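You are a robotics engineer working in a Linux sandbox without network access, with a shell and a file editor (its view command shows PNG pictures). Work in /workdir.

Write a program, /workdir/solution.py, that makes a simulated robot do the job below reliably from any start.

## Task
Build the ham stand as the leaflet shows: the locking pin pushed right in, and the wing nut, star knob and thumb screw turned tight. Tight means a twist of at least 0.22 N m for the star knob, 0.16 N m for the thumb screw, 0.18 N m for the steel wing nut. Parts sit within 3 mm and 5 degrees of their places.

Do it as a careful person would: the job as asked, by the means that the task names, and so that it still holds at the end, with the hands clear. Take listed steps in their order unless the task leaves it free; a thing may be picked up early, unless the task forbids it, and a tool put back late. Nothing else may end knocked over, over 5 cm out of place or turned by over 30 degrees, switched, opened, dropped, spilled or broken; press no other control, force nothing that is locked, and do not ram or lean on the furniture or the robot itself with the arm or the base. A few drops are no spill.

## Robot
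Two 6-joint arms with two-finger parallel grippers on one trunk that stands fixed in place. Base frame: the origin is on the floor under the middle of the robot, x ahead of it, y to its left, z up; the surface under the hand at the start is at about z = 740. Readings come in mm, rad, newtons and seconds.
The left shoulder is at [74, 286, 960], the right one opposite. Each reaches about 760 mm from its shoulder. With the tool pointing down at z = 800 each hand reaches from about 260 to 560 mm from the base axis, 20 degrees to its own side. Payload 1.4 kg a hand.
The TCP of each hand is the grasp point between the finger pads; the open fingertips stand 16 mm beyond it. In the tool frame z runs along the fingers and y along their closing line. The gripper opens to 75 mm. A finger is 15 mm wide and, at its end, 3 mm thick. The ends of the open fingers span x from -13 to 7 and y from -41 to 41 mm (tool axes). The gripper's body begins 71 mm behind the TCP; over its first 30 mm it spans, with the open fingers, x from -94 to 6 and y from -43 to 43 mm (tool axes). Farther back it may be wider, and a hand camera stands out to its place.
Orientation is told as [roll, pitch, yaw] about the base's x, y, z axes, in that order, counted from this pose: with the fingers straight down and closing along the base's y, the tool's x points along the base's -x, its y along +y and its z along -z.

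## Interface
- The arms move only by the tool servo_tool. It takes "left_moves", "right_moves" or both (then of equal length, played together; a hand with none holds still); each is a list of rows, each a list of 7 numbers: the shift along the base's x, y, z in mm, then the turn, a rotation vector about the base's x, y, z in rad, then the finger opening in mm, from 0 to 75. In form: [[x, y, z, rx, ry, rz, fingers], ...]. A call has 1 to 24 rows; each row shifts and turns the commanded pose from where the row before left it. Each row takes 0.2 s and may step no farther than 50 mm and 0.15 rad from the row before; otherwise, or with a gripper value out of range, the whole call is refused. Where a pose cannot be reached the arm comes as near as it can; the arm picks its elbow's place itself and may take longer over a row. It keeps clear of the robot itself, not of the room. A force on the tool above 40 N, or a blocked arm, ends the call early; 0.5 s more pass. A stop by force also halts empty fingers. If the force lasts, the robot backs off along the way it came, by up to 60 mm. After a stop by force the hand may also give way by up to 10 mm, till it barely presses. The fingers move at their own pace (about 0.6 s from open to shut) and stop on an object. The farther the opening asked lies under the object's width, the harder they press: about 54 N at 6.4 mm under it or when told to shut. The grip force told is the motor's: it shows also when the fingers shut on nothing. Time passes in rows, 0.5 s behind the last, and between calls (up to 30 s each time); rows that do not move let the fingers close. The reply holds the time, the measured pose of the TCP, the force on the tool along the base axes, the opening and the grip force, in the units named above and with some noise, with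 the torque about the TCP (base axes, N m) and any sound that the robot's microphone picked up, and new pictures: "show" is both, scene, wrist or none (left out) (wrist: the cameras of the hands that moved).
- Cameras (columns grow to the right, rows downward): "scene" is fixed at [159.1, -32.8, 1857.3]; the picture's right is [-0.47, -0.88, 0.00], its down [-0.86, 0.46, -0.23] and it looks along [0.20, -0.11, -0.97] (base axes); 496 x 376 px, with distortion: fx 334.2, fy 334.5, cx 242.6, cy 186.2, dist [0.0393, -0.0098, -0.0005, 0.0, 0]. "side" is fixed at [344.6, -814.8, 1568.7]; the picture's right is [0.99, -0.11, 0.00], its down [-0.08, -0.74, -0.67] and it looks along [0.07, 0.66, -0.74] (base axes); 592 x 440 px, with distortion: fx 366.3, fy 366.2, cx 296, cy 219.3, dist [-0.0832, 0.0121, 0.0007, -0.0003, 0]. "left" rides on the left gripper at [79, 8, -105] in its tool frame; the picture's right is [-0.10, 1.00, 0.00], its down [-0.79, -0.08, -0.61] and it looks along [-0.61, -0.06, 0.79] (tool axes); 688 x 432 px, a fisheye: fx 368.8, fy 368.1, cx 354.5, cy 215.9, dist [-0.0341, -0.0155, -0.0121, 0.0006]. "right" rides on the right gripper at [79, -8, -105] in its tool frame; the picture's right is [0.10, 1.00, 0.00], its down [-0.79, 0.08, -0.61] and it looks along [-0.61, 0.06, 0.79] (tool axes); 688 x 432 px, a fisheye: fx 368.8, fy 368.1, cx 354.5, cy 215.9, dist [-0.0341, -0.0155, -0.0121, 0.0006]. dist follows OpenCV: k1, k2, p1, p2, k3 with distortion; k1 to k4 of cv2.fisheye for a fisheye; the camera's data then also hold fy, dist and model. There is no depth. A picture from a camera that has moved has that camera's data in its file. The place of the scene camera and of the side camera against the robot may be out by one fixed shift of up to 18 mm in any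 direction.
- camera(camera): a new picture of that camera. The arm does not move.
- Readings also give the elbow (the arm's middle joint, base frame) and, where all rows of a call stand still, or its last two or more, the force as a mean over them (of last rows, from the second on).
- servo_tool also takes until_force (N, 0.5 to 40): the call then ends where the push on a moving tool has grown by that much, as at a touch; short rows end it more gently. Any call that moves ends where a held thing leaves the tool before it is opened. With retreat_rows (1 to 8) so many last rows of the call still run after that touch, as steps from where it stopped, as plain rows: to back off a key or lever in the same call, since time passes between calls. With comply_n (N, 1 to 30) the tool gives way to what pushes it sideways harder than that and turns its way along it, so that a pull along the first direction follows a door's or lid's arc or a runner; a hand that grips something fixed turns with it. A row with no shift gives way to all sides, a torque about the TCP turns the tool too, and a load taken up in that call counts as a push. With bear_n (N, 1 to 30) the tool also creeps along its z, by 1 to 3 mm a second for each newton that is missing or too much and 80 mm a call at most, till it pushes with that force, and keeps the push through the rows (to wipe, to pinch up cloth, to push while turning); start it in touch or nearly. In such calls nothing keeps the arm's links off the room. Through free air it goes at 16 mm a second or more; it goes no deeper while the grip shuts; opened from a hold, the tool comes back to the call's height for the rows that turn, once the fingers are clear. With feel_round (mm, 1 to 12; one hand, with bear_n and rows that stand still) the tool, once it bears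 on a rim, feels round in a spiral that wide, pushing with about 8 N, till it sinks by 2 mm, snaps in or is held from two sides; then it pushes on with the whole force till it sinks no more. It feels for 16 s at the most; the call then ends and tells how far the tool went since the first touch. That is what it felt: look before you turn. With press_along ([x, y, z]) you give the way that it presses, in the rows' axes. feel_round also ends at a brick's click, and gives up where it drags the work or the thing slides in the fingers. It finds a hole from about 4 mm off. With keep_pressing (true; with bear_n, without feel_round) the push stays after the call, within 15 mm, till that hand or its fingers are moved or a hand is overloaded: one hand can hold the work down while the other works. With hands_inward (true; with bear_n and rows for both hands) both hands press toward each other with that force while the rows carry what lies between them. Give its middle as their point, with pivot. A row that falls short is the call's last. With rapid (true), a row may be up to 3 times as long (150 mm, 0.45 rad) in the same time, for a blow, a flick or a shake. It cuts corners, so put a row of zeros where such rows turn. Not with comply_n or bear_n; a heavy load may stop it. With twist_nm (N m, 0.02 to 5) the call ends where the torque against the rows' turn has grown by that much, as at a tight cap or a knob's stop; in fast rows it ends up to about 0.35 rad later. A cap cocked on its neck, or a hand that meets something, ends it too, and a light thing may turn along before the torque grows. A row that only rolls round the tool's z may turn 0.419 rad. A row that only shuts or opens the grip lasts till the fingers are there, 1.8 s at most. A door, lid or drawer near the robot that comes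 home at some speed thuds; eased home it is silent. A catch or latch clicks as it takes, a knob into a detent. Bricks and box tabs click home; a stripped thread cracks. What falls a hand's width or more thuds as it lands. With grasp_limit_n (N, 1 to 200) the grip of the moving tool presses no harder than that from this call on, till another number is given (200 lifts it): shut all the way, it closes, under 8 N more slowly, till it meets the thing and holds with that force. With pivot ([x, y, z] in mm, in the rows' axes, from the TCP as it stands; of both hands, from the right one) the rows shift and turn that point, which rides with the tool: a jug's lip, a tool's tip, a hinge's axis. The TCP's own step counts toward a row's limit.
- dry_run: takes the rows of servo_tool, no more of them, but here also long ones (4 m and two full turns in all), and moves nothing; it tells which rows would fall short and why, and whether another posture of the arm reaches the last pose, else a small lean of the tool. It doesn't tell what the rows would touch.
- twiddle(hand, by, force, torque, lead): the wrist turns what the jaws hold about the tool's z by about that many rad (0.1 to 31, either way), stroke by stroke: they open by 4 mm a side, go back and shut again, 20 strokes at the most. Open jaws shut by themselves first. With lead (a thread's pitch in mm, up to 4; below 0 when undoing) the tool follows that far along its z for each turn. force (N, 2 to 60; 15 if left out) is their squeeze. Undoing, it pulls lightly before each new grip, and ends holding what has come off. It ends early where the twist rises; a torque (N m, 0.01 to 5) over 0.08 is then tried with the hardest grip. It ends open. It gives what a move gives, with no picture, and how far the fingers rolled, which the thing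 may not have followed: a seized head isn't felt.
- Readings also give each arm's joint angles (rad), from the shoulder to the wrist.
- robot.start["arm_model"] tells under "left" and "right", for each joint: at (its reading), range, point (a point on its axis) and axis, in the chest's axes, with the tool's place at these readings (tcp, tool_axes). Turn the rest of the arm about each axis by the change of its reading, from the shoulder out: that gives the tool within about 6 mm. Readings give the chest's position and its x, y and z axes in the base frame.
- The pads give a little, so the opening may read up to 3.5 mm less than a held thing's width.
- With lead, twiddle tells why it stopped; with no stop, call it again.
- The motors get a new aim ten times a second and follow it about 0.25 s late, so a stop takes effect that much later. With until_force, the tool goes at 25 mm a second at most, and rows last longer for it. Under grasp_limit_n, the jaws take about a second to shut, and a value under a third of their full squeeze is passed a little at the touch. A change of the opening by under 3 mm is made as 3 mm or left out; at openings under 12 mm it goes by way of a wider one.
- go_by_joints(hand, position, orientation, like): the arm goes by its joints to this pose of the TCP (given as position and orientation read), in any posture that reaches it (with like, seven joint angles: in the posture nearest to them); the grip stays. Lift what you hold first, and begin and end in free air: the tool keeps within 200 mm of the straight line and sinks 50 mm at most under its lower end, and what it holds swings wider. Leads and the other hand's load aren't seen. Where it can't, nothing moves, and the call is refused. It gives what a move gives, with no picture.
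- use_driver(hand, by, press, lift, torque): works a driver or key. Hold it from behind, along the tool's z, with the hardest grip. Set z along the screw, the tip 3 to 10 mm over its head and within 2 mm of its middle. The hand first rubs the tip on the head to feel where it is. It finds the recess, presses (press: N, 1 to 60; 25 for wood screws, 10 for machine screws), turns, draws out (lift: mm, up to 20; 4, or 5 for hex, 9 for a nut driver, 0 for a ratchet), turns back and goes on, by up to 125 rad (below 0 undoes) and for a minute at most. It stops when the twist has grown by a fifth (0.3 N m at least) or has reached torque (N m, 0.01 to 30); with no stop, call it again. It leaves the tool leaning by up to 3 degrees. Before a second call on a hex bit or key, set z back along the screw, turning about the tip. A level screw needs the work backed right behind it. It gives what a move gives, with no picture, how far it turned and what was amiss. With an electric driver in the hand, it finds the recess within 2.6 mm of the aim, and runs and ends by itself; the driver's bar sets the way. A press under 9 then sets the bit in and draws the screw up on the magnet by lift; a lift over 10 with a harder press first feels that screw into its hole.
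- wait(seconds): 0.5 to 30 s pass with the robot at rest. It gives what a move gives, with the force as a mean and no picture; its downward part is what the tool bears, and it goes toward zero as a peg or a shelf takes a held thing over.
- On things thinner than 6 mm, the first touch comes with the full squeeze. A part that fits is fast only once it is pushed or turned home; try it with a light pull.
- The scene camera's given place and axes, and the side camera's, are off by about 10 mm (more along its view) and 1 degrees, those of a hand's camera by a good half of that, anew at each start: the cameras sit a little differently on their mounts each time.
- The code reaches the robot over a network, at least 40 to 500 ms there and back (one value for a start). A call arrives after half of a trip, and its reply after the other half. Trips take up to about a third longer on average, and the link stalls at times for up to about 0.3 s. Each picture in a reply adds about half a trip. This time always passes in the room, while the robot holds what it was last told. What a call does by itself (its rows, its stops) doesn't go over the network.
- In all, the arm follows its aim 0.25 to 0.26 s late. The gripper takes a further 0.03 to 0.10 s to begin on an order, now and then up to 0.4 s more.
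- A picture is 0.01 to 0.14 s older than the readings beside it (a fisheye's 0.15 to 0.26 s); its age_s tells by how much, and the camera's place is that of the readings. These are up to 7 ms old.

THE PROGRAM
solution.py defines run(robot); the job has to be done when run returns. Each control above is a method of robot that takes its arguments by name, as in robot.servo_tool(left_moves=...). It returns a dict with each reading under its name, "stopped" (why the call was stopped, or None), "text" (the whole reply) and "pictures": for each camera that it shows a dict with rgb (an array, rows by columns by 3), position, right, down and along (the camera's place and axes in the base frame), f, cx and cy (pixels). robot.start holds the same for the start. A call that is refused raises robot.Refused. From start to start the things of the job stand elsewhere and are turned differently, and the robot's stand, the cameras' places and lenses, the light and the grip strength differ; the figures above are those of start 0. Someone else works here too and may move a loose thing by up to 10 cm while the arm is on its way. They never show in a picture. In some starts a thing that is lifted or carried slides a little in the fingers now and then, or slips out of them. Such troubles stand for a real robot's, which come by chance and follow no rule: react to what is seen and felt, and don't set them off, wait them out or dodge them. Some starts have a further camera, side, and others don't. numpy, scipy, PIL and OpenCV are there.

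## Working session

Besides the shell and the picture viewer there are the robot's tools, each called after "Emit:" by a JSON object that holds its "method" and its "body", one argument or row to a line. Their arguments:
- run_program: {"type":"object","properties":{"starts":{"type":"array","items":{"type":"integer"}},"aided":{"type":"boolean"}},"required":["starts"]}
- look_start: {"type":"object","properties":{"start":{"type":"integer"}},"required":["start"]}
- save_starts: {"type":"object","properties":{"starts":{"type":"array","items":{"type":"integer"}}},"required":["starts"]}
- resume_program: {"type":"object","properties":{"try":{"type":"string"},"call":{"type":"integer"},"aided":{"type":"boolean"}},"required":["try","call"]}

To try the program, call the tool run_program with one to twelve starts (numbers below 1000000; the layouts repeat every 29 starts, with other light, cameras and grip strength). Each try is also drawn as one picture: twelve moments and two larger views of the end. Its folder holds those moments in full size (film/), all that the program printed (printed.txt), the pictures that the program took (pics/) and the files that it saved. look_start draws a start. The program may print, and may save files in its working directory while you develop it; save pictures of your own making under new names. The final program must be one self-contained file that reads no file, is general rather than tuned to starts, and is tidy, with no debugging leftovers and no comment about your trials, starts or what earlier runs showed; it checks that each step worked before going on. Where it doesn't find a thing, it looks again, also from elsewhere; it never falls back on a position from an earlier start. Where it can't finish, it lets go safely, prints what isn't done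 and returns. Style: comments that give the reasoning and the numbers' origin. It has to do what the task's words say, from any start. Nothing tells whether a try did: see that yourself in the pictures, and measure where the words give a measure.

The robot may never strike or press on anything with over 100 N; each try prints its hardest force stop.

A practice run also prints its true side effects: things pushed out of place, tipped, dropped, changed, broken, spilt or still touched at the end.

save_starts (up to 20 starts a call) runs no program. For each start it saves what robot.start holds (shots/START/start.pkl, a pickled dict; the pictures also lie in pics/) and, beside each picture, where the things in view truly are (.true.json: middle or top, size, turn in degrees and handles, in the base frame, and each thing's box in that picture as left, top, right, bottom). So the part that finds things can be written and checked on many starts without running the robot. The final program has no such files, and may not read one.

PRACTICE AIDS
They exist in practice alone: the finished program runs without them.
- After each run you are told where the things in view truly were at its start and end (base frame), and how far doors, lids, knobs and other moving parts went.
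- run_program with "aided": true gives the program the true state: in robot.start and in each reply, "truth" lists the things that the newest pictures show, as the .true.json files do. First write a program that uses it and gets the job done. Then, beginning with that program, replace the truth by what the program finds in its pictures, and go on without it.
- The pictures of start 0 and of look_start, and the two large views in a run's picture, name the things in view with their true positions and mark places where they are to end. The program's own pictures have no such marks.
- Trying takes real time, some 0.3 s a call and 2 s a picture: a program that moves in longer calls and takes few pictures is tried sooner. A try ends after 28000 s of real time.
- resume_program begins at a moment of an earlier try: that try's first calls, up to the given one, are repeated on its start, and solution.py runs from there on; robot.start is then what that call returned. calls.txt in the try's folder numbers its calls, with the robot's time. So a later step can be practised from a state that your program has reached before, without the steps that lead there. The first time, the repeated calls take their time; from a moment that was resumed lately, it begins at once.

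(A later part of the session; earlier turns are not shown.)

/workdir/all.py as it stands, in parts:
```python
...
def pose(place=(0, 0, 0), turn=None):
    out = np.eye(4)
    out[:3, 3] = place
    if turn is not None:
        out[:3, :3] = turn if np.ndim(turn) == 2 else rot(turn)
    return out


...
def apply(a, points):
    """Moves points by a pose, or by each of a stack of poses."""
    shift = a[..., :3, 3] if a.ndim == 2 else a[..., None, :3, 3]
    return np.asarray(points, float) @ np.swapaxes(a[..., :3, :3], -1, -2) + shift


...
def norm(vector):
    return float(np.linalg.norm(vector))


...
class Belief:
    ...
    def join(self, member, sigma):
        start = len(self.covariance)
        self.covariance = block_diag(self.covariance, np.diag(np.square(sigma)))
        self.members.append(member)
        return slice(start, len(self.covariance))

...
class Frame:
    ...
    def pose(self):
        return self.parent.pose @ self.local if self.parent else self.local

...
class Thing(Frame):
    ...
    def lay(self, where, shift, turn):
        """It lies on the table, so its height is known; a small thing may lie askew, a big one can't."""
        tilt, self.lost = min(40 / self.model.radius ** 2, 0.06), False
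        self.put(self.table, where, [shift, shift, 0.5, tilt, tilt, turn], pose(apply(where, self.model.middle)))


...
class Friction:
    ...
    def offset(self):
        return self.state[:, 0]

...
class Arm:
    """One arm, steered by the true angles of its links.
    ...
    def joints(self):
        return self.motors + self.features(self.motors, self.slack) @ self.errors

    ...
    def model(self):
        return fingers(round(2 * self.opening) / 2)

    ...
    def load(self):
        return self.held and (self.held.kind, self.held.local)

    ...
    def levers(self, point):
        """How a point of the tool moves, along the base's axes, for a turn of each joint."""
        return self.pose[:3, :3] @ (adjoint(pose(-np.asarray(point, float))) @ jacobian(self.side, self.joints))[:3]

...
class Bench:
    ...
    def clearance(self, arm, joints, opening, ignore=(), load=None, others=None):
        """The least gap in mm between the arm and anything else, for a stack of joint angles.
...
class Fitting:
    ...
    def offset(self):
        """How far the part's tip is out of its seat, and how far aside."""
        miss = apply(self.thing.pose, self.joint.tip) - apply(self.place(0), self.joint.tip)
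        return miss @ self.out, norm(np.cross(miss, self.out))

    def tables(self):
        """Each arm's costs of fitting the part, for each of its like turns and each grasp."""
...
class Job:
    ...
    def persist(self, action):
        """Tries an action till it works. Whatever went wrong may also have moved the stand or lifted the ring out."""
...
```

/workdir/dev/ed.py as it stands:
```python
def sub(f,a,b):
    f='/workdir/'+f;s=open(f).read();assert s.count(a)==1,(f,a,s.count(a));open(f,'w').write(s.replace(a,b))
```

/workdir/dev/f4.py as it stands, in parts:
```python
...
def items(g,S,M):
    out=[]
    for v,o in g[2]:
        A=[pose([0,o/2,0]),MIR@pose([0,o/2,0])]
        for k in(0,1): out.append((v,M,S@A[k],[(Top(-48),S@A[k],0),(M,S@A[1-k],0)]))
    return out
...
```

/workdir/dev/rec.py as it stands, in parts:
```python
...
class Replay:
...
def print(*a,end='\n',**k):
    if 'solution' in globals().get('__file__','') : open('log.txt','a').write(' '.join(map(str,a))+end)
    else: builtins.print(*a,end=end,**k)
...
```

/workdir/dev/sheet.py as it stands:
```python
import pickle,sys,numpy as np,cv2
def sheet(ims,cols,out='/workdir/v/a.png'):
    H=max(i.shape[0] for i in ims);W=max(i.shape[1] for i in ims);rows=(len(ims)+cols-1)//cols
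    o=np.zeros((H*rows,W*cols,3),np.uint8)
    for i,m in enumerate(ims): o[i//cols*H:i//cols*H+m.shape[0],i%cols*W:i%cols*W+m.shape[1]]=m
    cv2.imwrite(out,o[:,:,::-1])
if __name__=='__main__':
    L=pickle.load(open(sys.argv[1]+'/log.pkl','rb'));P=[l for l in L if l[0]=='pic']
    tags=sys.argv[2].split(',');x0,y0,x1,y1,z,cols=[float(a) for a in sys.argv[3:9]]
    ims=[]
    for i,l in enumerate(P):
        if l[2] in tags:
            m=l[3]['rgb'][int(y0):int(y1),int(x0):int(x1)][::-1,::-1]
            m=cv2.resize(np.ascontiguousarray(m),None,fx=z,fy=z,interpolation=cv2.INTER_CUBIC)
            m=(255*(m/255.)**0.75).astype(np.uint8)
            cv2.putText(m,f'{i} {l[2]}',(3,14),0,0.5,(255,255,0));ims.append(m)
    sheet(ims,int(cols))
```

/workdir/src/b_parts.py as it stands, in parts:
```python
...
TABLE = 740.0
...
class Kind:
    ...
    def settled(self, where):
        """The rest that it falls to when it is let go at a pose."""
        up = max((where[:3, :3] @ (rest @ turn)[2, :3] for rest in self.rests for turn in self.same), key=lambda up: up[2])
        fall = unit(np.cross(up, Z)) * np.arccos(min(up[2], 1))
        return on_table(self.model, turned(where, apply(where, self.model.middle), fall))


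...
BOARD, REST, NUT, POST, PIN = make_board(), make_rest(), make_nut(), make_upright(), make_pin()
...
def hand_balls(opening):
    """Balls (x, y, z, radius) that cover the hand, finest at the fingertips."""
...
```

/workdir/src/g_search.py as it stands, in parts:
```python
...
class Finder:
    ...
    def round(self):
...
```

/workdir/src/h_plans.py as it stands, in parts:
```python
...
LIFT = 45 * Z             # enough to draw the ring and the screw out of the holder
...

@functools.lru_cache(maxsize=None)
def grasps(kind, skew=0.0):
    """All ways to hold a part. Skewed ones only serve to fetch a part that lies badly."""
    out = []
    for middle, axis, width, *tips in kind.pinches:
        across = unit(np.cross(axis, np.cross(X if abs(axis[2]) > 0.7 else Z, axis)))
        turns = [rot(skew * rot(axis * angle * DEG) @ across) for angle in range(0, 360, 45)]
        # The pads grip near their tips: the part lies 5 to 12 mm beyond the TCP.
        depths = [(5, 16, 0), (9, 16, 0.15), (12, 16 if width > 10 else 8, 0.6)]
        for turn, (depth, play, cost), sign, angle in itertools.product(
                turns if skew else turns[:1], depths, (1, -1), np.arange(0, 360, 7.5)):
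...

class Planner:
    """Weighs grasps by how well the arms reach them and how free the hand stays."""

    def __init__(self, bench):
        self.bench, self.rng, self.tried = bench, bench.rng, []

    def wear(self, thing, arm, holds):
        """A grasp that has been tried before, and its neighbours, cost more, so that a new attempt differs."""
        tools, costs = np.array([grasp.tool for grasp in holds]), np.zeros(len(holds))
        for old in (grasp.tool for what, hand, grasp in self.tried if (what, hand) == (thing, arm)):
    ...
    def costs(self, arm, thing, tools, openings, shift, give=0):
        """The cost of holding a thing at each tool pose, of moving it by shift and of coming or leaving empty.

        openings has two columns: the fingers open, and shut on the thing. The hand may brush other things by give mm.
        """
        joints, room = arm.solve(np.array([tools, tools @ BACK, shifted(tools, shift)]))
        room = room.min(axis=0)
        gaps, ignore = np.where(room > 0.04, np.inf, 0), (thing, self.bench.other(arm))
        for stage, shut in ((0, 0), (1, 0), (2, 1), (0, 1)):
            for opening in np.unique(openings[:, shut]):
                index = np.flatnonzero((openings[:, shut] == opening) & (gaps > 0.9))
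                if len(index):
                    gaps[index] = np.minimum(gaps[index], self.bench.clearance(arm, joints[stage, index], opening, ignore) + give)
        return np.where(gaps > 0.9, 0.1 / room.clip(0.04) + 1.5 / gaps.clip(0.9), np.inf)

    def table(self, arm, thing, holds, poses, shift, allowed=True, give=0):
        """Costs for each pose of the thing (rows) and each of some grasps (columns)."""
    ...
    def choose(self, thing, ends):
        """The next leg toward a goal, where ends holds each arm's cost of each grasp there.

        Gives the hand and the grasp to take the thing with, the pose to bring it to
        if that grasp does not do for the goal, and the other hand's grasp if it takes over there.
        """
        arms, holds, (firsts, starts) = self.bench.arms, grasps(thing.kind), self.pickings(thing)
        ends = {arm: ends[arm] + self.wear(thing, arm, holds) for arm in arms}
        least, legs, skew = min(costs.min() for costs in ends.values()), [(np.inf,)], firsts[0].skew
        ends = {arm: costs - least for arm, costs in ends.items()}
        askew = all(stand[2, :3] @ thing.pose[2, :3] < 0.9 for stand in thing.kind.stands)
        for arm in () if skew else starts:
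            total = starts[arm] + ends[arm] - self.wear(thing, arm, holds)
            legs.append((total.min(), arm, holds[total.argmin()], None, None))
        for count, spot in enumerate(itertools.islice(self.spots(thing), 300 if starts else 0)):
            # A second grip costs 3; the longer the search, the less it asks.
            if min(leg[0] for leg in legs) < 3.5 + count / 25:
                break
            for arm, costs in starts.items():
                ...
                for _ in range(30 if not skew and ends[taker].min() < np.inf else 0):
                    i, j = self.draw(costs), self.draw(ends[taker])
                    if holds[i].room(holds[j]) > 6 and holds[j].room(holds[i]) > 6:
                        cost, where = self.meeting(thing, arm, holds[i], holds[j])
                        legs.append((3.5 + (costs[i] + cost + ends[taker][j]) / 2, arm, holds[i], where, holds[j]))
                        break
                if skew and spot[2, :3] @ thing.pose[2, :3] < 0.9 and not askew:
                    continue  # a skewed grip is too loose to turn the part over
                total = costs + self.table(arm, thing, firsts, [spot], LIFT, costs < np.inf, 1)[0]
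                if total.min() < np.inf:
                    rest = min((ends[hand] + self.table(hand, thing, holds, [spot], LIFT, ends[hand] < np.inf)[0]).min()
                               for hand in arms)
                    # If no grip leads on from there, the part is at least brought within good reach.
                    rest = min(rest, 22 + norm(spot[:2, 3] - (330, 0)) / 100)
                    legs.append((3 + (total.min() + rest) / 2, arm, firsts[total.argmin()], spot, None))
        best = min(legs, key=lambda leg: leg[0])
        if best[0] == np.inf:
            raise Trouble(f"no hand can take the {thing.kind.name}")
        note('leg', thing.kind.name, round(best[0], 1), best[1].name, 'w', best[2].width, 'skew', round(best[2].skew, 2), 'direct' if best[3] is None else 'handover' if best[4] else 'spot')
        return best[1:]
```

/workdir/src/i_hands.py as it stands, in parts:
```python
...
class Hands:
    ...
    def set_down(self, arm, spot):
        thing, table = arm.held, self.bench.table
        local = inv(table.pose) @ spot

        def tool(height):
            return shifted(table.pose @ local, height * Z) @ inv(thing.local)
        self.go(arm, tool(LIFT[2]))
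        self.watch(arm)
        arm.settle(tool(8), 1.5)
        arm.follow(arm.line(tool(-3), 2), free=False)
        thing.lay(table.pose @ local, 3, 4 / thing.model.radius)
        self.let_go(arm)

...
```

```bash
cd /workdir; cat dev/rec.py; cat dev/env.py; cat dev/fake.py
```

```text
# ======================= dev only
class Recorder:
    base=0
    def __init__(s,robot):
        s.n={'left':itertools.count(),'right':itertools.count()};s.robot=robot;s.start=robot.start;s.Refused=robot.Refused;s.log=[('start',{},s.strip(robot.start))];s.truth={};s.take(robot.start);s.t0=time.time();s.spent=0
    def take(s,r):
        for t in r.get('truth',[]): s.truth[t['name']]=t
    def strip(s,r):
        r=dict(r);r['pictures']={k:{**v,'rgb':next(s.n[k])} for k,v in (r.get('pictures') or {}).items() if k in('left','right')};return r
    def __getattr__(s,name):
        def call(**kw):
            t=time.time();r=getattr(s.robot,name)(**kw);s.spent+=time.time()-t;s.take(r);s.log.append((name,kw,s.strip(r)));s.last=r
            if 'out of reach' in r['text']: print(f'  [{len(s.log)-1}] SHORT',[x[-80:] for x in r['text'].splitlines() if 'out of reach' in x])
            if r.get('stopped'): print(f'  [{len(s.log)-1}] STOP',r['stopped'][:150])
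            return r
        return call
    def save(s,last=True):
        pickle.dump(s.log,open('rec.pkl','wb'));pickle.dump(NOTES,open('notes.pkl','wb'))
        if last: print(f'calls {len(s.log)} pics {sum(l[0]=="camera" for l in s.log)} real {time.time()-s.t0:.0f} robot {s.spent:.0f} clock {s.log[-1][2].get("clock")}')
class EndOfLog(BaseException): pass
class Replay:
    Refused=RuntimeError
    def __init__(s,run):
        s.dir=glob.glob(f'/workdir/runs/{run}/rec.pkl')[0][:-8];s.files={k:sorted(glob.glob(f'{s.dir}/pics/*_{k}.png'),key=lambda f:int(f.split('/')[-1].split('_')[0])) for k in('left','right')}
        s.all=pickle.load(open(s.dir+'/rec.pkl','rb'));s.log=s.all[:1];s.truth={};s.start=s.undo(s.all[0][2])
    def undo(s,r):
        for t in r.get('truth',[]): s.truth[t['name']]=t
        r=dict(r);r['pictures']={k:{**v,'rgb':cv2.imread(s.files[k][v['rgb']])[...,::-1].copy() if isinstance(v['rgb'],int) else cv2.imdecode(v['rgb'],-1)} for k,v in r['pictures'].items()};return r
    def __getattr__(s,name):
        def call(**kw):
            if len(s.log)>=len(s.all) or s.all[len(s.log)][0]!=name: print('log ends/differs at',len(s.log),name);raise EndOfLog
            s.log.append(s.all[len(s.log)]);s.last=s.undo(s.log[-1][2]);return s.last
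        return call
    t0=0;base=0
    def save(s,last=True): pass
TRUE_NAMES={'board':'stand board','wing nut':'steel wing nut','holder':'pine holder'}
def versus(B,truth):
    "belief against truth after taking out the common shift and turn"
    P=[(t,truth[TRUE_NAMES.get(t.kind.name,t.kind.name)]) for t in B.things.values() if TRUE_NAMES.get(t.kind.name,t.kind.name) in truth]
    a=np.array([t.middle[0]+1j*t.middle[1] for t,_ in P]);b=np.array([u['centre'][0]+1j*u['centre'][1] for _,u in P]);w=np.array([t.kind is not LEAFLET for t,_ in P])*1.
    for _ in range(8):
        ca,cb=w@a/w.sum(),w@b/w.sum();r=w@((b-cb)*np.conj(a-ca));r/=abs(r)+1e-9;d=(a-ca)*r+cb-b;w=1/(1+abs(d)**2/4)
    return ' | '.join(f"{t.kind.name[-5:]} {e.real:.0f},{e.imag:.0f},{t.middle[2]-u['centre'][2]:.0f} {wrap((heading(t.pose[:3,0])+np.angle(r))/DEG-u['yaw'],{'star knob':60,'upright':180,'leaflet':180}.get(t.kind.name,360)):.0f}" for (t,u),e in zip(P,d))+f' n={len(B.things)}'
NOTES=[]
def spy(B,verbose=True):
    o=Bench.fit;robot=B.left.robot
    def fit(arm,view,thing,screens=None,turn=np.eye(4)):
        f=o(B,arm,view,thing,screens,turn);m=thing.model.middle;d=norm(apply(from_twist(f.twist),m)-m)
        nm=f'fing{round(2*thing.opening)/2}' if isinstance(thing,Arm) else thing.kind.name
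        txt=f'{arm.name[0]}{len(robot.log)-1}:{"fing" if isinstance(thing,Arm) else nm[-4:]} {f.support:.2f}/{f.count:.0f}/{f.surprise:.0f} d{d:.1f}/{norm(f.twist[3:])/DEG:.1f}'
        NOTES.append((len(robot.log)-1,arm.name,nm,f.seen,txt,inv(arm.camera.local),arm.opening))
        if verbose: print('   ',txt)
        return f
    B.fit=fit
_vi=View.__init__
def _vi2(s,p): _vi(s,p);s.picture=p
View.__init__=_vi2
def save_shots(F,shots,truth):
    for s in shots: s.png={**s.view.picture,'rgb':cv2.imencode('.png',s.view.rgb)[1]}
    dump((F,shots,truth),'shots.pkl')
def load_shots(run,robot=None):
    F,shots,truth=load(glob.glob(f'/workdir/runs/{run}/shots.pkl')[0],robot)
    for s in shots: s.view=View({**s.png,'rgb':cv2.imdecode(s.png['rgb'],-1)})
    for t in F.bench.things.values(): t.lost,t.unseen=False,0
    F.find_table(shots)
    return F,shots,truth
def tilt_err(a,b): return np.round(np.r_[(a[:3,3]-b[:3,3]),rotvec(a[:3,:3]@b[:3,:3].T)/DEG],1)
def check(obj,tag):
    robot=obj.bench.left.robot
    if isinstance(robot,Replay): return
    obj.ckcall=len(robot.log)-1+robot.base;dump(obj,f'ck_{tag}.pkl');print('== ck',tag,'call',obj.ckcall)
def tr(robot,kind):
    t=robot.truth.get(TRUE_NAMES.get(kind.name,kind.name));b=robot.truth['stand board']
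    return t and f"{kind.name} in board {apply(inv(yawed(b['yaw']*DEG,(*b['centre'][:2],740))),t['centre']).round(1)} yaw {wrap(t['yaw']-b['yaw'],360):.0f} tilt {t['tilt']} foot {t['foot_top_z']}"
def all_kinds(): return {k.name:k for k in globals().values() if isinstance(k,Kind)}
class _P(pickle.Pickler):
    def persistent_id(s,o):
        if isinstance(o,Kind): return ('kind',o.name)
        if isinstance(o,Model):
            for k in all_kinds().values():
                if k.model is o: return ('model',k.name)
        if isinstance(o,(Recorder,Replay)): return ('robot',0)
        if isinstance(o,type) and globals().get(o.__name__) is o and o.__module__==Kind.__module__: return ('class',o.__name__)
    def reducer_override(s,o):
        c=type(o)
        if globals().get(c.__name__) is c and c.__module__==Kind.__module__ and not isinstance(o,type):
            return (object.__new__,(c,),{k:v for k,v in o.__dict__.items() if k not in('reply','fit','last','view','shots')})
        return NotImplemented
class _U(pickle.Unpickler):
    def persistent_load(s,p):
        return {'kind':lambda:all_kinds()[p[1]],'model':lambda:all_kinds()[p[1]].model,'robot':lambda:s.robot,'class':lambda:globals()[p[1]]}[p[0]]()
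def dump(obj,path):
    with open(path,'wb') as f: _P(f).dump(obj)
def load(path,robot):
    with open(path,'rb') as f:
        u=_U(f);u.robot=robot;return u.load()

import builtins,traceback
_lines=[]
def print(*a,end='\n',**k):
    if 'solution' in globals().get('__file__','') : open('log.txt','a').write(' '.join(map(str,a))+end)
    else: builtins.print(*a,end=end,**k)
def note(*a,**k): print(*a,**k)
JOB=None
def now(): return len(JOB.bench.left.robot.log)-1
def mark(step,tag):
    if JOB: print(f'[{now()}] t={time.time()-JOB.bench.left.robot.t0:.0f}',tr_note(step) if tag=='placed' else '',end=' ');check(JOB,f'{tag}{JOB.done}')
def tr_note(step):
    r=step.bench.left.robot;return tr(r,step.joint.kind) if 'stand board' in r.truth else ''
NT=itertools.count()
def troubled(e):
    print(f'[{now()}] TROUBLE',e,' < '.join(f'{t.name}' for t in traceback.extract_tb(e.__traceback__)[::-1]));check(JOB,f'trouble{next(NT)}')
    JOB.bench.left.robot.save(False)
def resume(robot,run,tag):
    F=load(f'/workdir/runs/{run}/ck_{tag}.pkl',robot);robot.base=F.__dict__.get('ckcall',0)
    for t in F.bench.things.values(): t.__dict__.setdefault('lost',False);t.__dict__.setdefault('unseen',0)
    for a in F.bench.arms:
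        if a.__dict__.pop('adrift',None) is not None: a.anchor();a.friction=Friction(a.side)
    return F
def guarded(f):
    def run(robot):
        robot=Recorder(robot)
        try: f(robot)
        except Exception as e: print(' < '.join(f'{t.name}:{t.lineno}' for t in traceback.extract_tb(e.__traceback__)[::-1]),repr(e));builtins.print('EXC',traceback.format_exc().splitlines()[-1][:100])
        finally: robot.save()
    return run
import glob,pickle,json,sys,time,os
_src=''.join(open(f).read() for f in sorted(glob.glob(os.environ.get('SRC','/workdir/src')+'/*.py')))
open('/workdir/all.py','w').write(_src);exec(compile(_src,'/workdir/all.py','exec'),globals())
exec(open('/workdir/dev/tools.py').read())
sys.path.insert(0,'/workdir/dev')
from sheet import sheet
def pics(run):
    return [l for l in pickle.load(open(glob.glob(f'/workdir/runs/{run}*/log.pkl')[0],'rb')) if l[0]=='pic']
exec(open('/workdir/dev/rec.py').read())
# the whole plan on a perfect kinematic robot with perfect sight:  fake.py [short] starts
import env
from env import *
from p1 import scene
from multiprocessing import Pool
class Fake:
    class Refused(Exception): pass
    def __init__(s,J):
        s.J=J;s.P={a.name:forward(a.side,a.motors)[0] for a in J.bench.arms};s.op={'left':75,'right':75};s.log=[];s.truth={};s.t0=time.time();s.base=0
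    def save(s,*a): pass
    def reply(s):
        r={'stopped':None};s.log.append(0)
        for a in s.J.bench.arms:
            h=a.name;P=s.P[h];q=inverse(a.side,P)[0];q=q-a.sag(q);P=forward(a.side,q)[0]
            r[h+'_position']=P[:3,3];r[h+'_orientation']=Rotation.from_matrix(P[:3,:3]@TOOL_DOWN).as_euler('xyz');r[h+'_joint angles']=np.insert(q,2,0)
            w=s.J.hands.planner.tried[-1][2].width if getattr(a,'closing',0) else 0
            if s.op[h]==0 and a.opening>1 and s.clasping==h: w=s.width;s.w[h]=w
            r[h+'_opening']=s.op[h] if s.op[h] else s.w[h]
            if s.op[h]: s.w[h]=0
            r[h+'_ft_force']=np.zeros(3);r[h+'_torque']=np.zeros(3)
        return r
    clasping=None;w={'left':0,'right':0}
    def servo_tool(s,**k):
        for h in s.P:
            for row in k.get(h+'_moves',[]):
                assert norm(row[:3])<50 and norm(row[3:6])<.15 and 0<=row[6]<=75,row
                s.P[h]=pose(s.P[h][:3,3]+row[:3],rot(row[3:6])@s.P[h][:3,:3]);s.op[h]=row[6]
        return s.reply()
    def go_by_joints(s,hand,position,orientation,like):
        s.P[hand]=pose(position,Rotation.from_euler('xyz',orientation).as_matrix()@TOOL_DOWN);return s.reply()
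    def wait(s,seconds): return s.reply()
def one(k):
    J=scene(k);B=J.bench;R=Fake(J);R.w=dict(R.w);out=[];t0=time.process_time()
    env.note=lambda *a,**kw: out.append(' '.join(map(str,a)).replace('np.float64',''))
    env.print=env.note;env.mark=lambda s,t: None
    env.troubled=lambda e: out.append('TROUBLE '+' < '.join(f'{t.name}' for t in traceback.extract_tb(e.__traceback__)[::-1]))
    Friction.IDLE=Friction.IDLE*0;Friction.PER_LOAD=Friction.PER_LOAD*0;Job.TRIES=3
    for a in B.arms: a.robot=R;a.friction=Friction(a.side);a.command=a.motors;a.look=lambda:None;a.order=a.opening=75
    B.observe=lambda *a,**k: True;B.scan=lambda *a,**k: True
    J.finder.locate=lambda t: None
    J.finder.close_looks=lambda *a,**k: []
    oc=J.hands.close_on
    def close_on(arm,thing,grasp,*a):
        R.width=grasp.width;old=arm.clasp
        def clasp(o,**k): R.clasping=arm.name;old(o,**k);R.clasping=None
        arm.clasp=clasp
        try: oc(arm,thing,grasp,*a)
        finally: del arm.clasp
    J.hands.close_on=close_on
    for s in J.steps.values():
        s.inspect=lambda:True
        if isinstance(s,Screwing):
            s.LENGTH=2*np.pi*(1 if 'short' in sys.argv else 6);s.twist=lambda s=s:max(s.turned-s.LENGTH,0)
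    try: J.persist(J.prepare);J.build();out.append('DONE');J.leave()
    except Exception as e: out.append('GAVE UP '+traceback.format_exc()[-600:])
    open(f'/tmp/fake{k}.txt','w').write('\n'.join(out))
    keep=[o for o in out if o.startswith(('leg','TROUBLE','A step','GAVE','DONE','swing opt','  push'))]
    return f'== {k} {time.process_time()-t0:.0f}s calls {len(R.log)} strokes {sum(o.startswith("stroke") for o in out)}\n  '+'; '.join(o.replace('leg ','').replace(' skew 0.0','') for o in keep)
if __name__=='__main__':
  with Pool(2,maxtasksperchild=1) as p:
    for s in p.imap(one,[int(a) for a in sys.argv[1:] if a.isdigit()] or range(29)): builtins.print(s,flush=True)
```

```bash
cd /workdir; export OMP_NUM_THREADS=1; (python dev/s2.py "wing nut" "thumb screw" "hoof ring" "spiked rest" > /tmp/s2.out 2>&1 &) ; sleep 20; cat > /tmp/e1.py <<'EOF'
import sys; sys.path.insert(0,'/workdir/dev')
from ed import sub
sub('src/h_plans.py','''        for stage, shut in ((0, 0), (1, 0), (2, 1), (0, 1)):
            for opening in np.unique(openings[:, shut]):
                index = np.flatnonzero((openings[:, shut] == opening) & (gaps > 0.9))
                if len(index):
                    gaps[index] = np.minimum(gaps[index], self.bench.clearance(arm, joints[stage, index], opening, ignore) + give)
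''','''        for stage, share, shut in ((1, 0, 0), (1, 1, 0), (2, 1, 1), (2, 0, 1), (1, 0.3, 0), (1, 0.6, 0)):
            for opening in np.unique(openings[:, shut]):
                index = np.flatnonzero((openings[:, shut] == opening) & (gaps > 0.9))
                if len(index):
                    angles = (1 - share) * joints[0, index] + share * joints[stage, index]
                    gaps[index] = np.minimum(gaps[index], self.bench.clearance(arm, angles, opening, ignore) + give)
''')
sub('src/h_plans.py','''class Planner:
''','''@functools.lru_cache(maxsize=None)
def regrips(kind):
    """For each way to put a part down: which grasps keep the hand over the table then, and once it has settled."""
    def free(where):
        return np.array([apply(where @ grasp.tool, hand_balls(grasp.opening)[:, :3])[:, 2].min() > TABLE for grasp in grasps(kind)])
    return [(free(stand), free(kind.settled(stand))) for stand in kind.stands]


class Planner:
''')
sub('src/h_plans.py','''        askew = all(''','''        again = np.min([np.where(put, 6 + np.minimum(*ends.values())[take].min(initial=np.inf), np.inf)
                        for put, take in regrips(thing.kind)], axis=0)  # by way of one more grip
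        askew = all(''')
sub('src/h_plans.py','''                total = costs + self.table(arm, thing, firsts, [spot], LIFT, costs < np.inf, 1)[0]
                if total.min() < np.inf:
                    rest = min((ends[hand] + self.table(hand, thing, holds, [spot], LIFT, ends[hand] < np.inf)[0]).min()
                               for hand in arms)
''','''                total = costs + self.table(arm, thing, firsts, [spot], LIFT, costs < np.inf, 3)[0]
                if total.min() < np.inf:
                    rest = min((onward + self.table(hand, thing, holds, [thing.kind.settled(spot)], LIFT, onward < np.inf)[0]).min()
                               for hand in arms for onward in [np.minimum(ends[hand], again)])
''')
sub('src/i_hands.py','''thing.lay(table.pose @ local, 3, 4 / thing.model.radius)''','''thing.lay(thing.kind.settled(table.pose @ local), 3, 4 / thing.model.radius)''')
EOF
python /tmp/e1.py; cat > /tmp/t1.py <<'EOF'
import sys; sys.path.insert(0,'/workdir/dev')
import env
from env import *
for run in sys.argv[1:]:
    k,tag=run.split(':')
    R=Replay(f'067_start{k}'); J=load(f'/workdir/runs/067_start{k}/ck_{tag}.pkl',R)
    st=J.steps[NUT]; t=st.thing
    J.hands.planner.tried=[]
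    print('==',k,t.pose[:3,3].round(),t.pose[2,:3].round(2))
    tb=st.tables(); ends={a:c.min(axis=0) for a,c in tb.items()}
    for i in range(4):
        t0=time.process_time()
        try: arm,g,where,taken=J.hands.planner.choose(t,ends)
        except Trouble as e: print(e,time.process_time()-t0); break
        print('   ',round(time.process_time()-t0,1),'s',None if where is None else (where[:3,3].round(),where[2,:3].round(2)))
        if where is None: break
        t.lay(NUT.settled(where),1,.1)
EOF
python /tmp/t1.py 31:trouble0 37:trouble0 41:trouble0 43:trouble0 34:trouble0 31:begin1 2>&1 | cut -c1-150; ls runs/067_start{34,37,41,43}/ck_tr*
```

```text
== 31 [ 336. -464.  747.] [ 0.31  0.95 -0.03]
leg wing nut 9.0 right w 35.4 skew 0.0 spot
    5.1 s (array([ 338., -443.,  747.]), array([0.16, 0.99, 0.  ]))
leg wing nut 5.1 right w 35.4 skew 0.0 spot
    1.6 s (array([ 394., -474.,  742.]), array([0.  , 0.28, 0.96]))
leg wing nut 0.4 right w 36 skew 0.0 direct
    0.1 s None
== 37 [305.  84. 747.] [0. 1. 0.]
leg wing nut 7.5 left w 36 skew 0.0 spot
    8.3 s (array([310., 199., 747.]), array([-0.16,  0.99,  0.  ]))
leg wing nut 5.2 left w 35.4 skew 0.0 spot
    4.1 s (array([315., 186., 742.]), array([0.  , 0.28, 0.96]))
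leg wing nut 0.5 left w 36 skew 0.0 direct
    0.2 s None
== 41 [232. -18. 747.] [0. 1. 0.]
leg wing nut 4.0 right w 36 skew 0.0 spot
    1.2 s (array([ 418., -436.,  742.]), array([0.  , 0.28, 0.96]))
leg wing nut 0.4 right w 36 skew 0.0 direct
    0.1 s None
== 43 [373.  54. 748.] [ 0.    1.   -0.02]
leg wing nut 7.6 left w 36 skew 0.0 spot
    8.0 s (array([453., 260., 747.]), array([0.16, 0.99, 0.  ]))
leg wing nut 4.8 left w 35.4 skew 0.0 spot
    2.3 s (array([363.,  -4., 742.]), array([0.  , 0.28, 0.96]))
leg wing nut 0.4 right w 36 skew 0.0 direct
    0.9 s None
== 34 [ 353. -447.  747.] [-0.31  0.95 -0.  ]
leg wing nut 8.8 right w 35.4 skew 0.0 spot
    5.0 s (array([ 387., -451.,  747.]), array([-0.16,  0.99,  0.  ]))
leg wing nut 5.2 right w 35.4 skew 0.0 spot
    1.7 s (array([ 427., -452.,  742.]), array([0.  , 0.28, 0.96]))
leg wing nut 0.3 right w 36 skew 0.0 direct
    0.1 s None
== 31 [258. -32. 747.] [0. 1. 0.]
leg wing nut 7.6 right w 36 skew 0.0 spot
    8.2 s (array([ 399., -448.,  747.]), array([-0.16,  0.99,  0.  ]))
leg wing nut 8.7 right w 35.4 skew 0.0 spot
    4.6 s (array([ 340., -449.,  747.]), array([-0.16,  0.99,  0.  ]))
leg wing nut 7.5 right w 35.4 skew 0.0 direct
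    3.7 s None
runs/067_start34/ck_trouble0.pkl
runs/067_start37/ck_trouble0.pkl
runs/067_start37/ck_trouble1.pkl
runs/067_start37/ck_trouble2.pkl
runs/067_start37/ck_trouble3.pkl
runs/067_start37/ck_trouble4.pkl
runs/067_start41/ck_trouble0.pkl
runs/067_start41/ck_trouble1.pkl
runs/067_start41/ck_trouble2.pkl
runs/067_start41/ck_trouble3.pkl
runs/067_start41/ck_trouble4.pkl
runs/067_start43/ck_trouble0.pkl
runs/067_start43/ck_trouble1.pkl
runs/067_start43/ck_trouble2.pkl
runs/067_start43/ck_trouble3.pkl
```

```bash
cd /workdir; cat dev/y6.py; cat dev/y5.py; cat /tmp/s2.out | cut -c1-200
```

```text
from env import *
import env
def upto(run,tag,stop,f=None):
    R=Replay(run);J=load(f'/workdir/runs/{run}/ck_{tag}.pkl',R);R.log=R.all[:J.ckcall+1];R.all=R.all[:stop+1]
    step=list(J.steps.values())[J.done]
    try: (f or (lambda J,s:s.attempt()))(J,step)
    except EndOfLog: pass
    return J
if __name__=='__main__':
  J=upto(sys.argv[1],sys.argv[2],int(sys.argv[3]));B=J.bench;a=getattr(B,sys.argv[4])
  print(a.pose.round(2),a.joints,a.errors[:6]);print('gap',B.clearance(a,a.joints[None],a.opening))
  b=hand_balls(round(a.opening));P=apply(a.pose,b[:,:3]);k=(P[:,2]-b[:,3]).argmin();print('lowest',b[k],P[k])
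  for t in B.things.values():
    g=t.model.gap(apply(inv(t.pose),P))-b[:,3];print(t.kind.name,t.middle.round(),g.min().round(1),b[g.argmin()].round())
  th,arm,g=J.hands.planner.tried[-1];print('goal',(th.pose@g.tool).round(2),g.depth)
  print((LINK_SHARES@forward(a.side,a.joints)[1]).round())
# y5.py RUN a b : readings per call
from env import *
log=pickle.load(open(f'/workdir/runs/{sys.argv[1]}/rec.pkl','rb'))
for i in range(int(sys.argv[2]),int(sys.argv[3])+1):
    n,kw,r=log[i];h='left' if 'left_moves' in kw or kw.get('hand')=='left' else 'right' if 'right_moves' in kw or 'hand' in kw else h
    rows=np.array(kw.get(h+'_moves',np.zeros((0,7))))
    print(i,n[:5],h[0],len(rows),rows[:,:3].sum(0).round(1),'pos',np.round(r[h+'_position']),'F',np.round(r[h+'_ft_force']),'op',r[h+'_opening'],'q',np.delete(r[h+'_joint angles'],2).round(2) if len(sys.argv)>4 else '','PIC'*bool(r['pictures']),(r['stopped'] or '')[:30])
0 43s [ 231.  515.    0. 2000.] ok 0.77 0.27 | ok 0.37 0.26 | ok 0.83 0.31 | ok 0.57 0.26
1 41s [ 323.  607.    0. 2000.] ok 0.76 0.26 | ok 0.32 0.24 | ok 0.84 0.26 | ok 0.86 0.23
2 42s [ 203.  564.    0. 2000.] ok 0.67 0.16 | ok 0.37 0.17 | ok 0.83 0.24 | ok 0.81 0.24
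3 42s [ 197.  700.    0. 2000.] ok 0.72 0.25 | ok 0.37 0.25 | ok 0.85 0.37 | ok 0.79 0.14
```

```bash
cd /workdir; export OMP_NUM_THREADS=1; cat > dev/z1.py <<'EOF'
# settle statistics by replay: z1.py RUN tag ...
from env import *
import env
def run(name,tag):
    R=Replay(name);J=load(f'/workdir/runs/{name}/ck_{tag}.pkl',R);R.log=R.all[:J.ckcall+1]
    env.note=lambda *a,**k:None;env.print=env.note;env.mark=lambda *a:None;env.troubled=lambda e:None;Job.TRIES=4
    os_=Arm.settle;of=Arm.follow
    def settle(s,goal,within=0.7,point=(0,0,0),loose=None):
        rec=[];off=s.friction.offset.copy();F=s.force.copy();n=len(R.log)
        def miss(): return norm(apply(goal,point)-apply(s.pose,point))
        m0=miss()
        def follow(*a,**k):
            r=of(s,*a,**k);d=s.friction.offset-off
            rec.append(f'{miss():.1f}/F{norm(s.force-F):.0f}/o{norm(s.levers(point)@d):.1f}'+'!'*bool(r));return r
        s.follow=follow
        try: os_(s,goal,within,point,loose)
        finally: del s.follow
        low=apply(goal,hand_balls(round(s.opening))[:,:3])[:,2].min()-TABLE
        builtins.print(n,sys._getframe(1).f_code.co_name,f'low {low:.0f} {m0:.1f}:',' '.join(rec),flush=True)
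    Arm.settle=settle
    try:
        for step in list(J.steps.values())[J.done:2]: J.persist(step.attempt);J.done+=1
    except (EndOfLog,Trouble): pass
    Arm.settle=os_
for a in sys.argv[1:]:
    builtins.print('==',a);run(*a.split(':'))
EOF
SRC=/workdir/old/src_067 timeout 550 python dev/z1.py 067_start43:begin1 067_start41:begin1 067_start39:begin1 2>&1 | cut -c1-170
```

```text
== 067_start43:begin1
135 close_on low 12 24.1: 2.1/F1/o1.7 0.4/F2/o1.4
138 close_on low -0 16.0: 6.5/F15/o6.6 6.2/F20/o8.1 5.7/F22/o9.4 5.8/F24/o10.6 5.7/F28/o12.0 5.6/F31/o13.3 5.7/F33/o15.1 5.5/F37/o16.5
184 close_on low 13 21.0: 4.4/F1/o6.2 1.4/F2/o6.8
187 close_on low -1 16.4: 5.1/F4/o2.4 6.0/F5/o4.9 5.9/F5/o7.3 5.9/F6/o9.3 3.5/F7/o13.5 3.5/F9/o15.0 3.5/F9/o16.1 3.3/F9/o17.1
201 set_down low 11 37.6: 2.6/F3/o0.7 1.1/F2/o0.8
== 067_start41:begin1
160 close_on low 12 24.5: 9.5/F10/o7.0 9.1/F14/o11.1 8.5/F17/o14.4 8.4/F19/o17.4 8.2/F21/o20.2 8.1/F22/o22.9 8.8/F23/o25.6 8.9/F25/o32.8
169 close_on low -1 25.3: 18.9/F18/o6.4 18.4/F21/o11.8 26.0/F15/o11.8!
```

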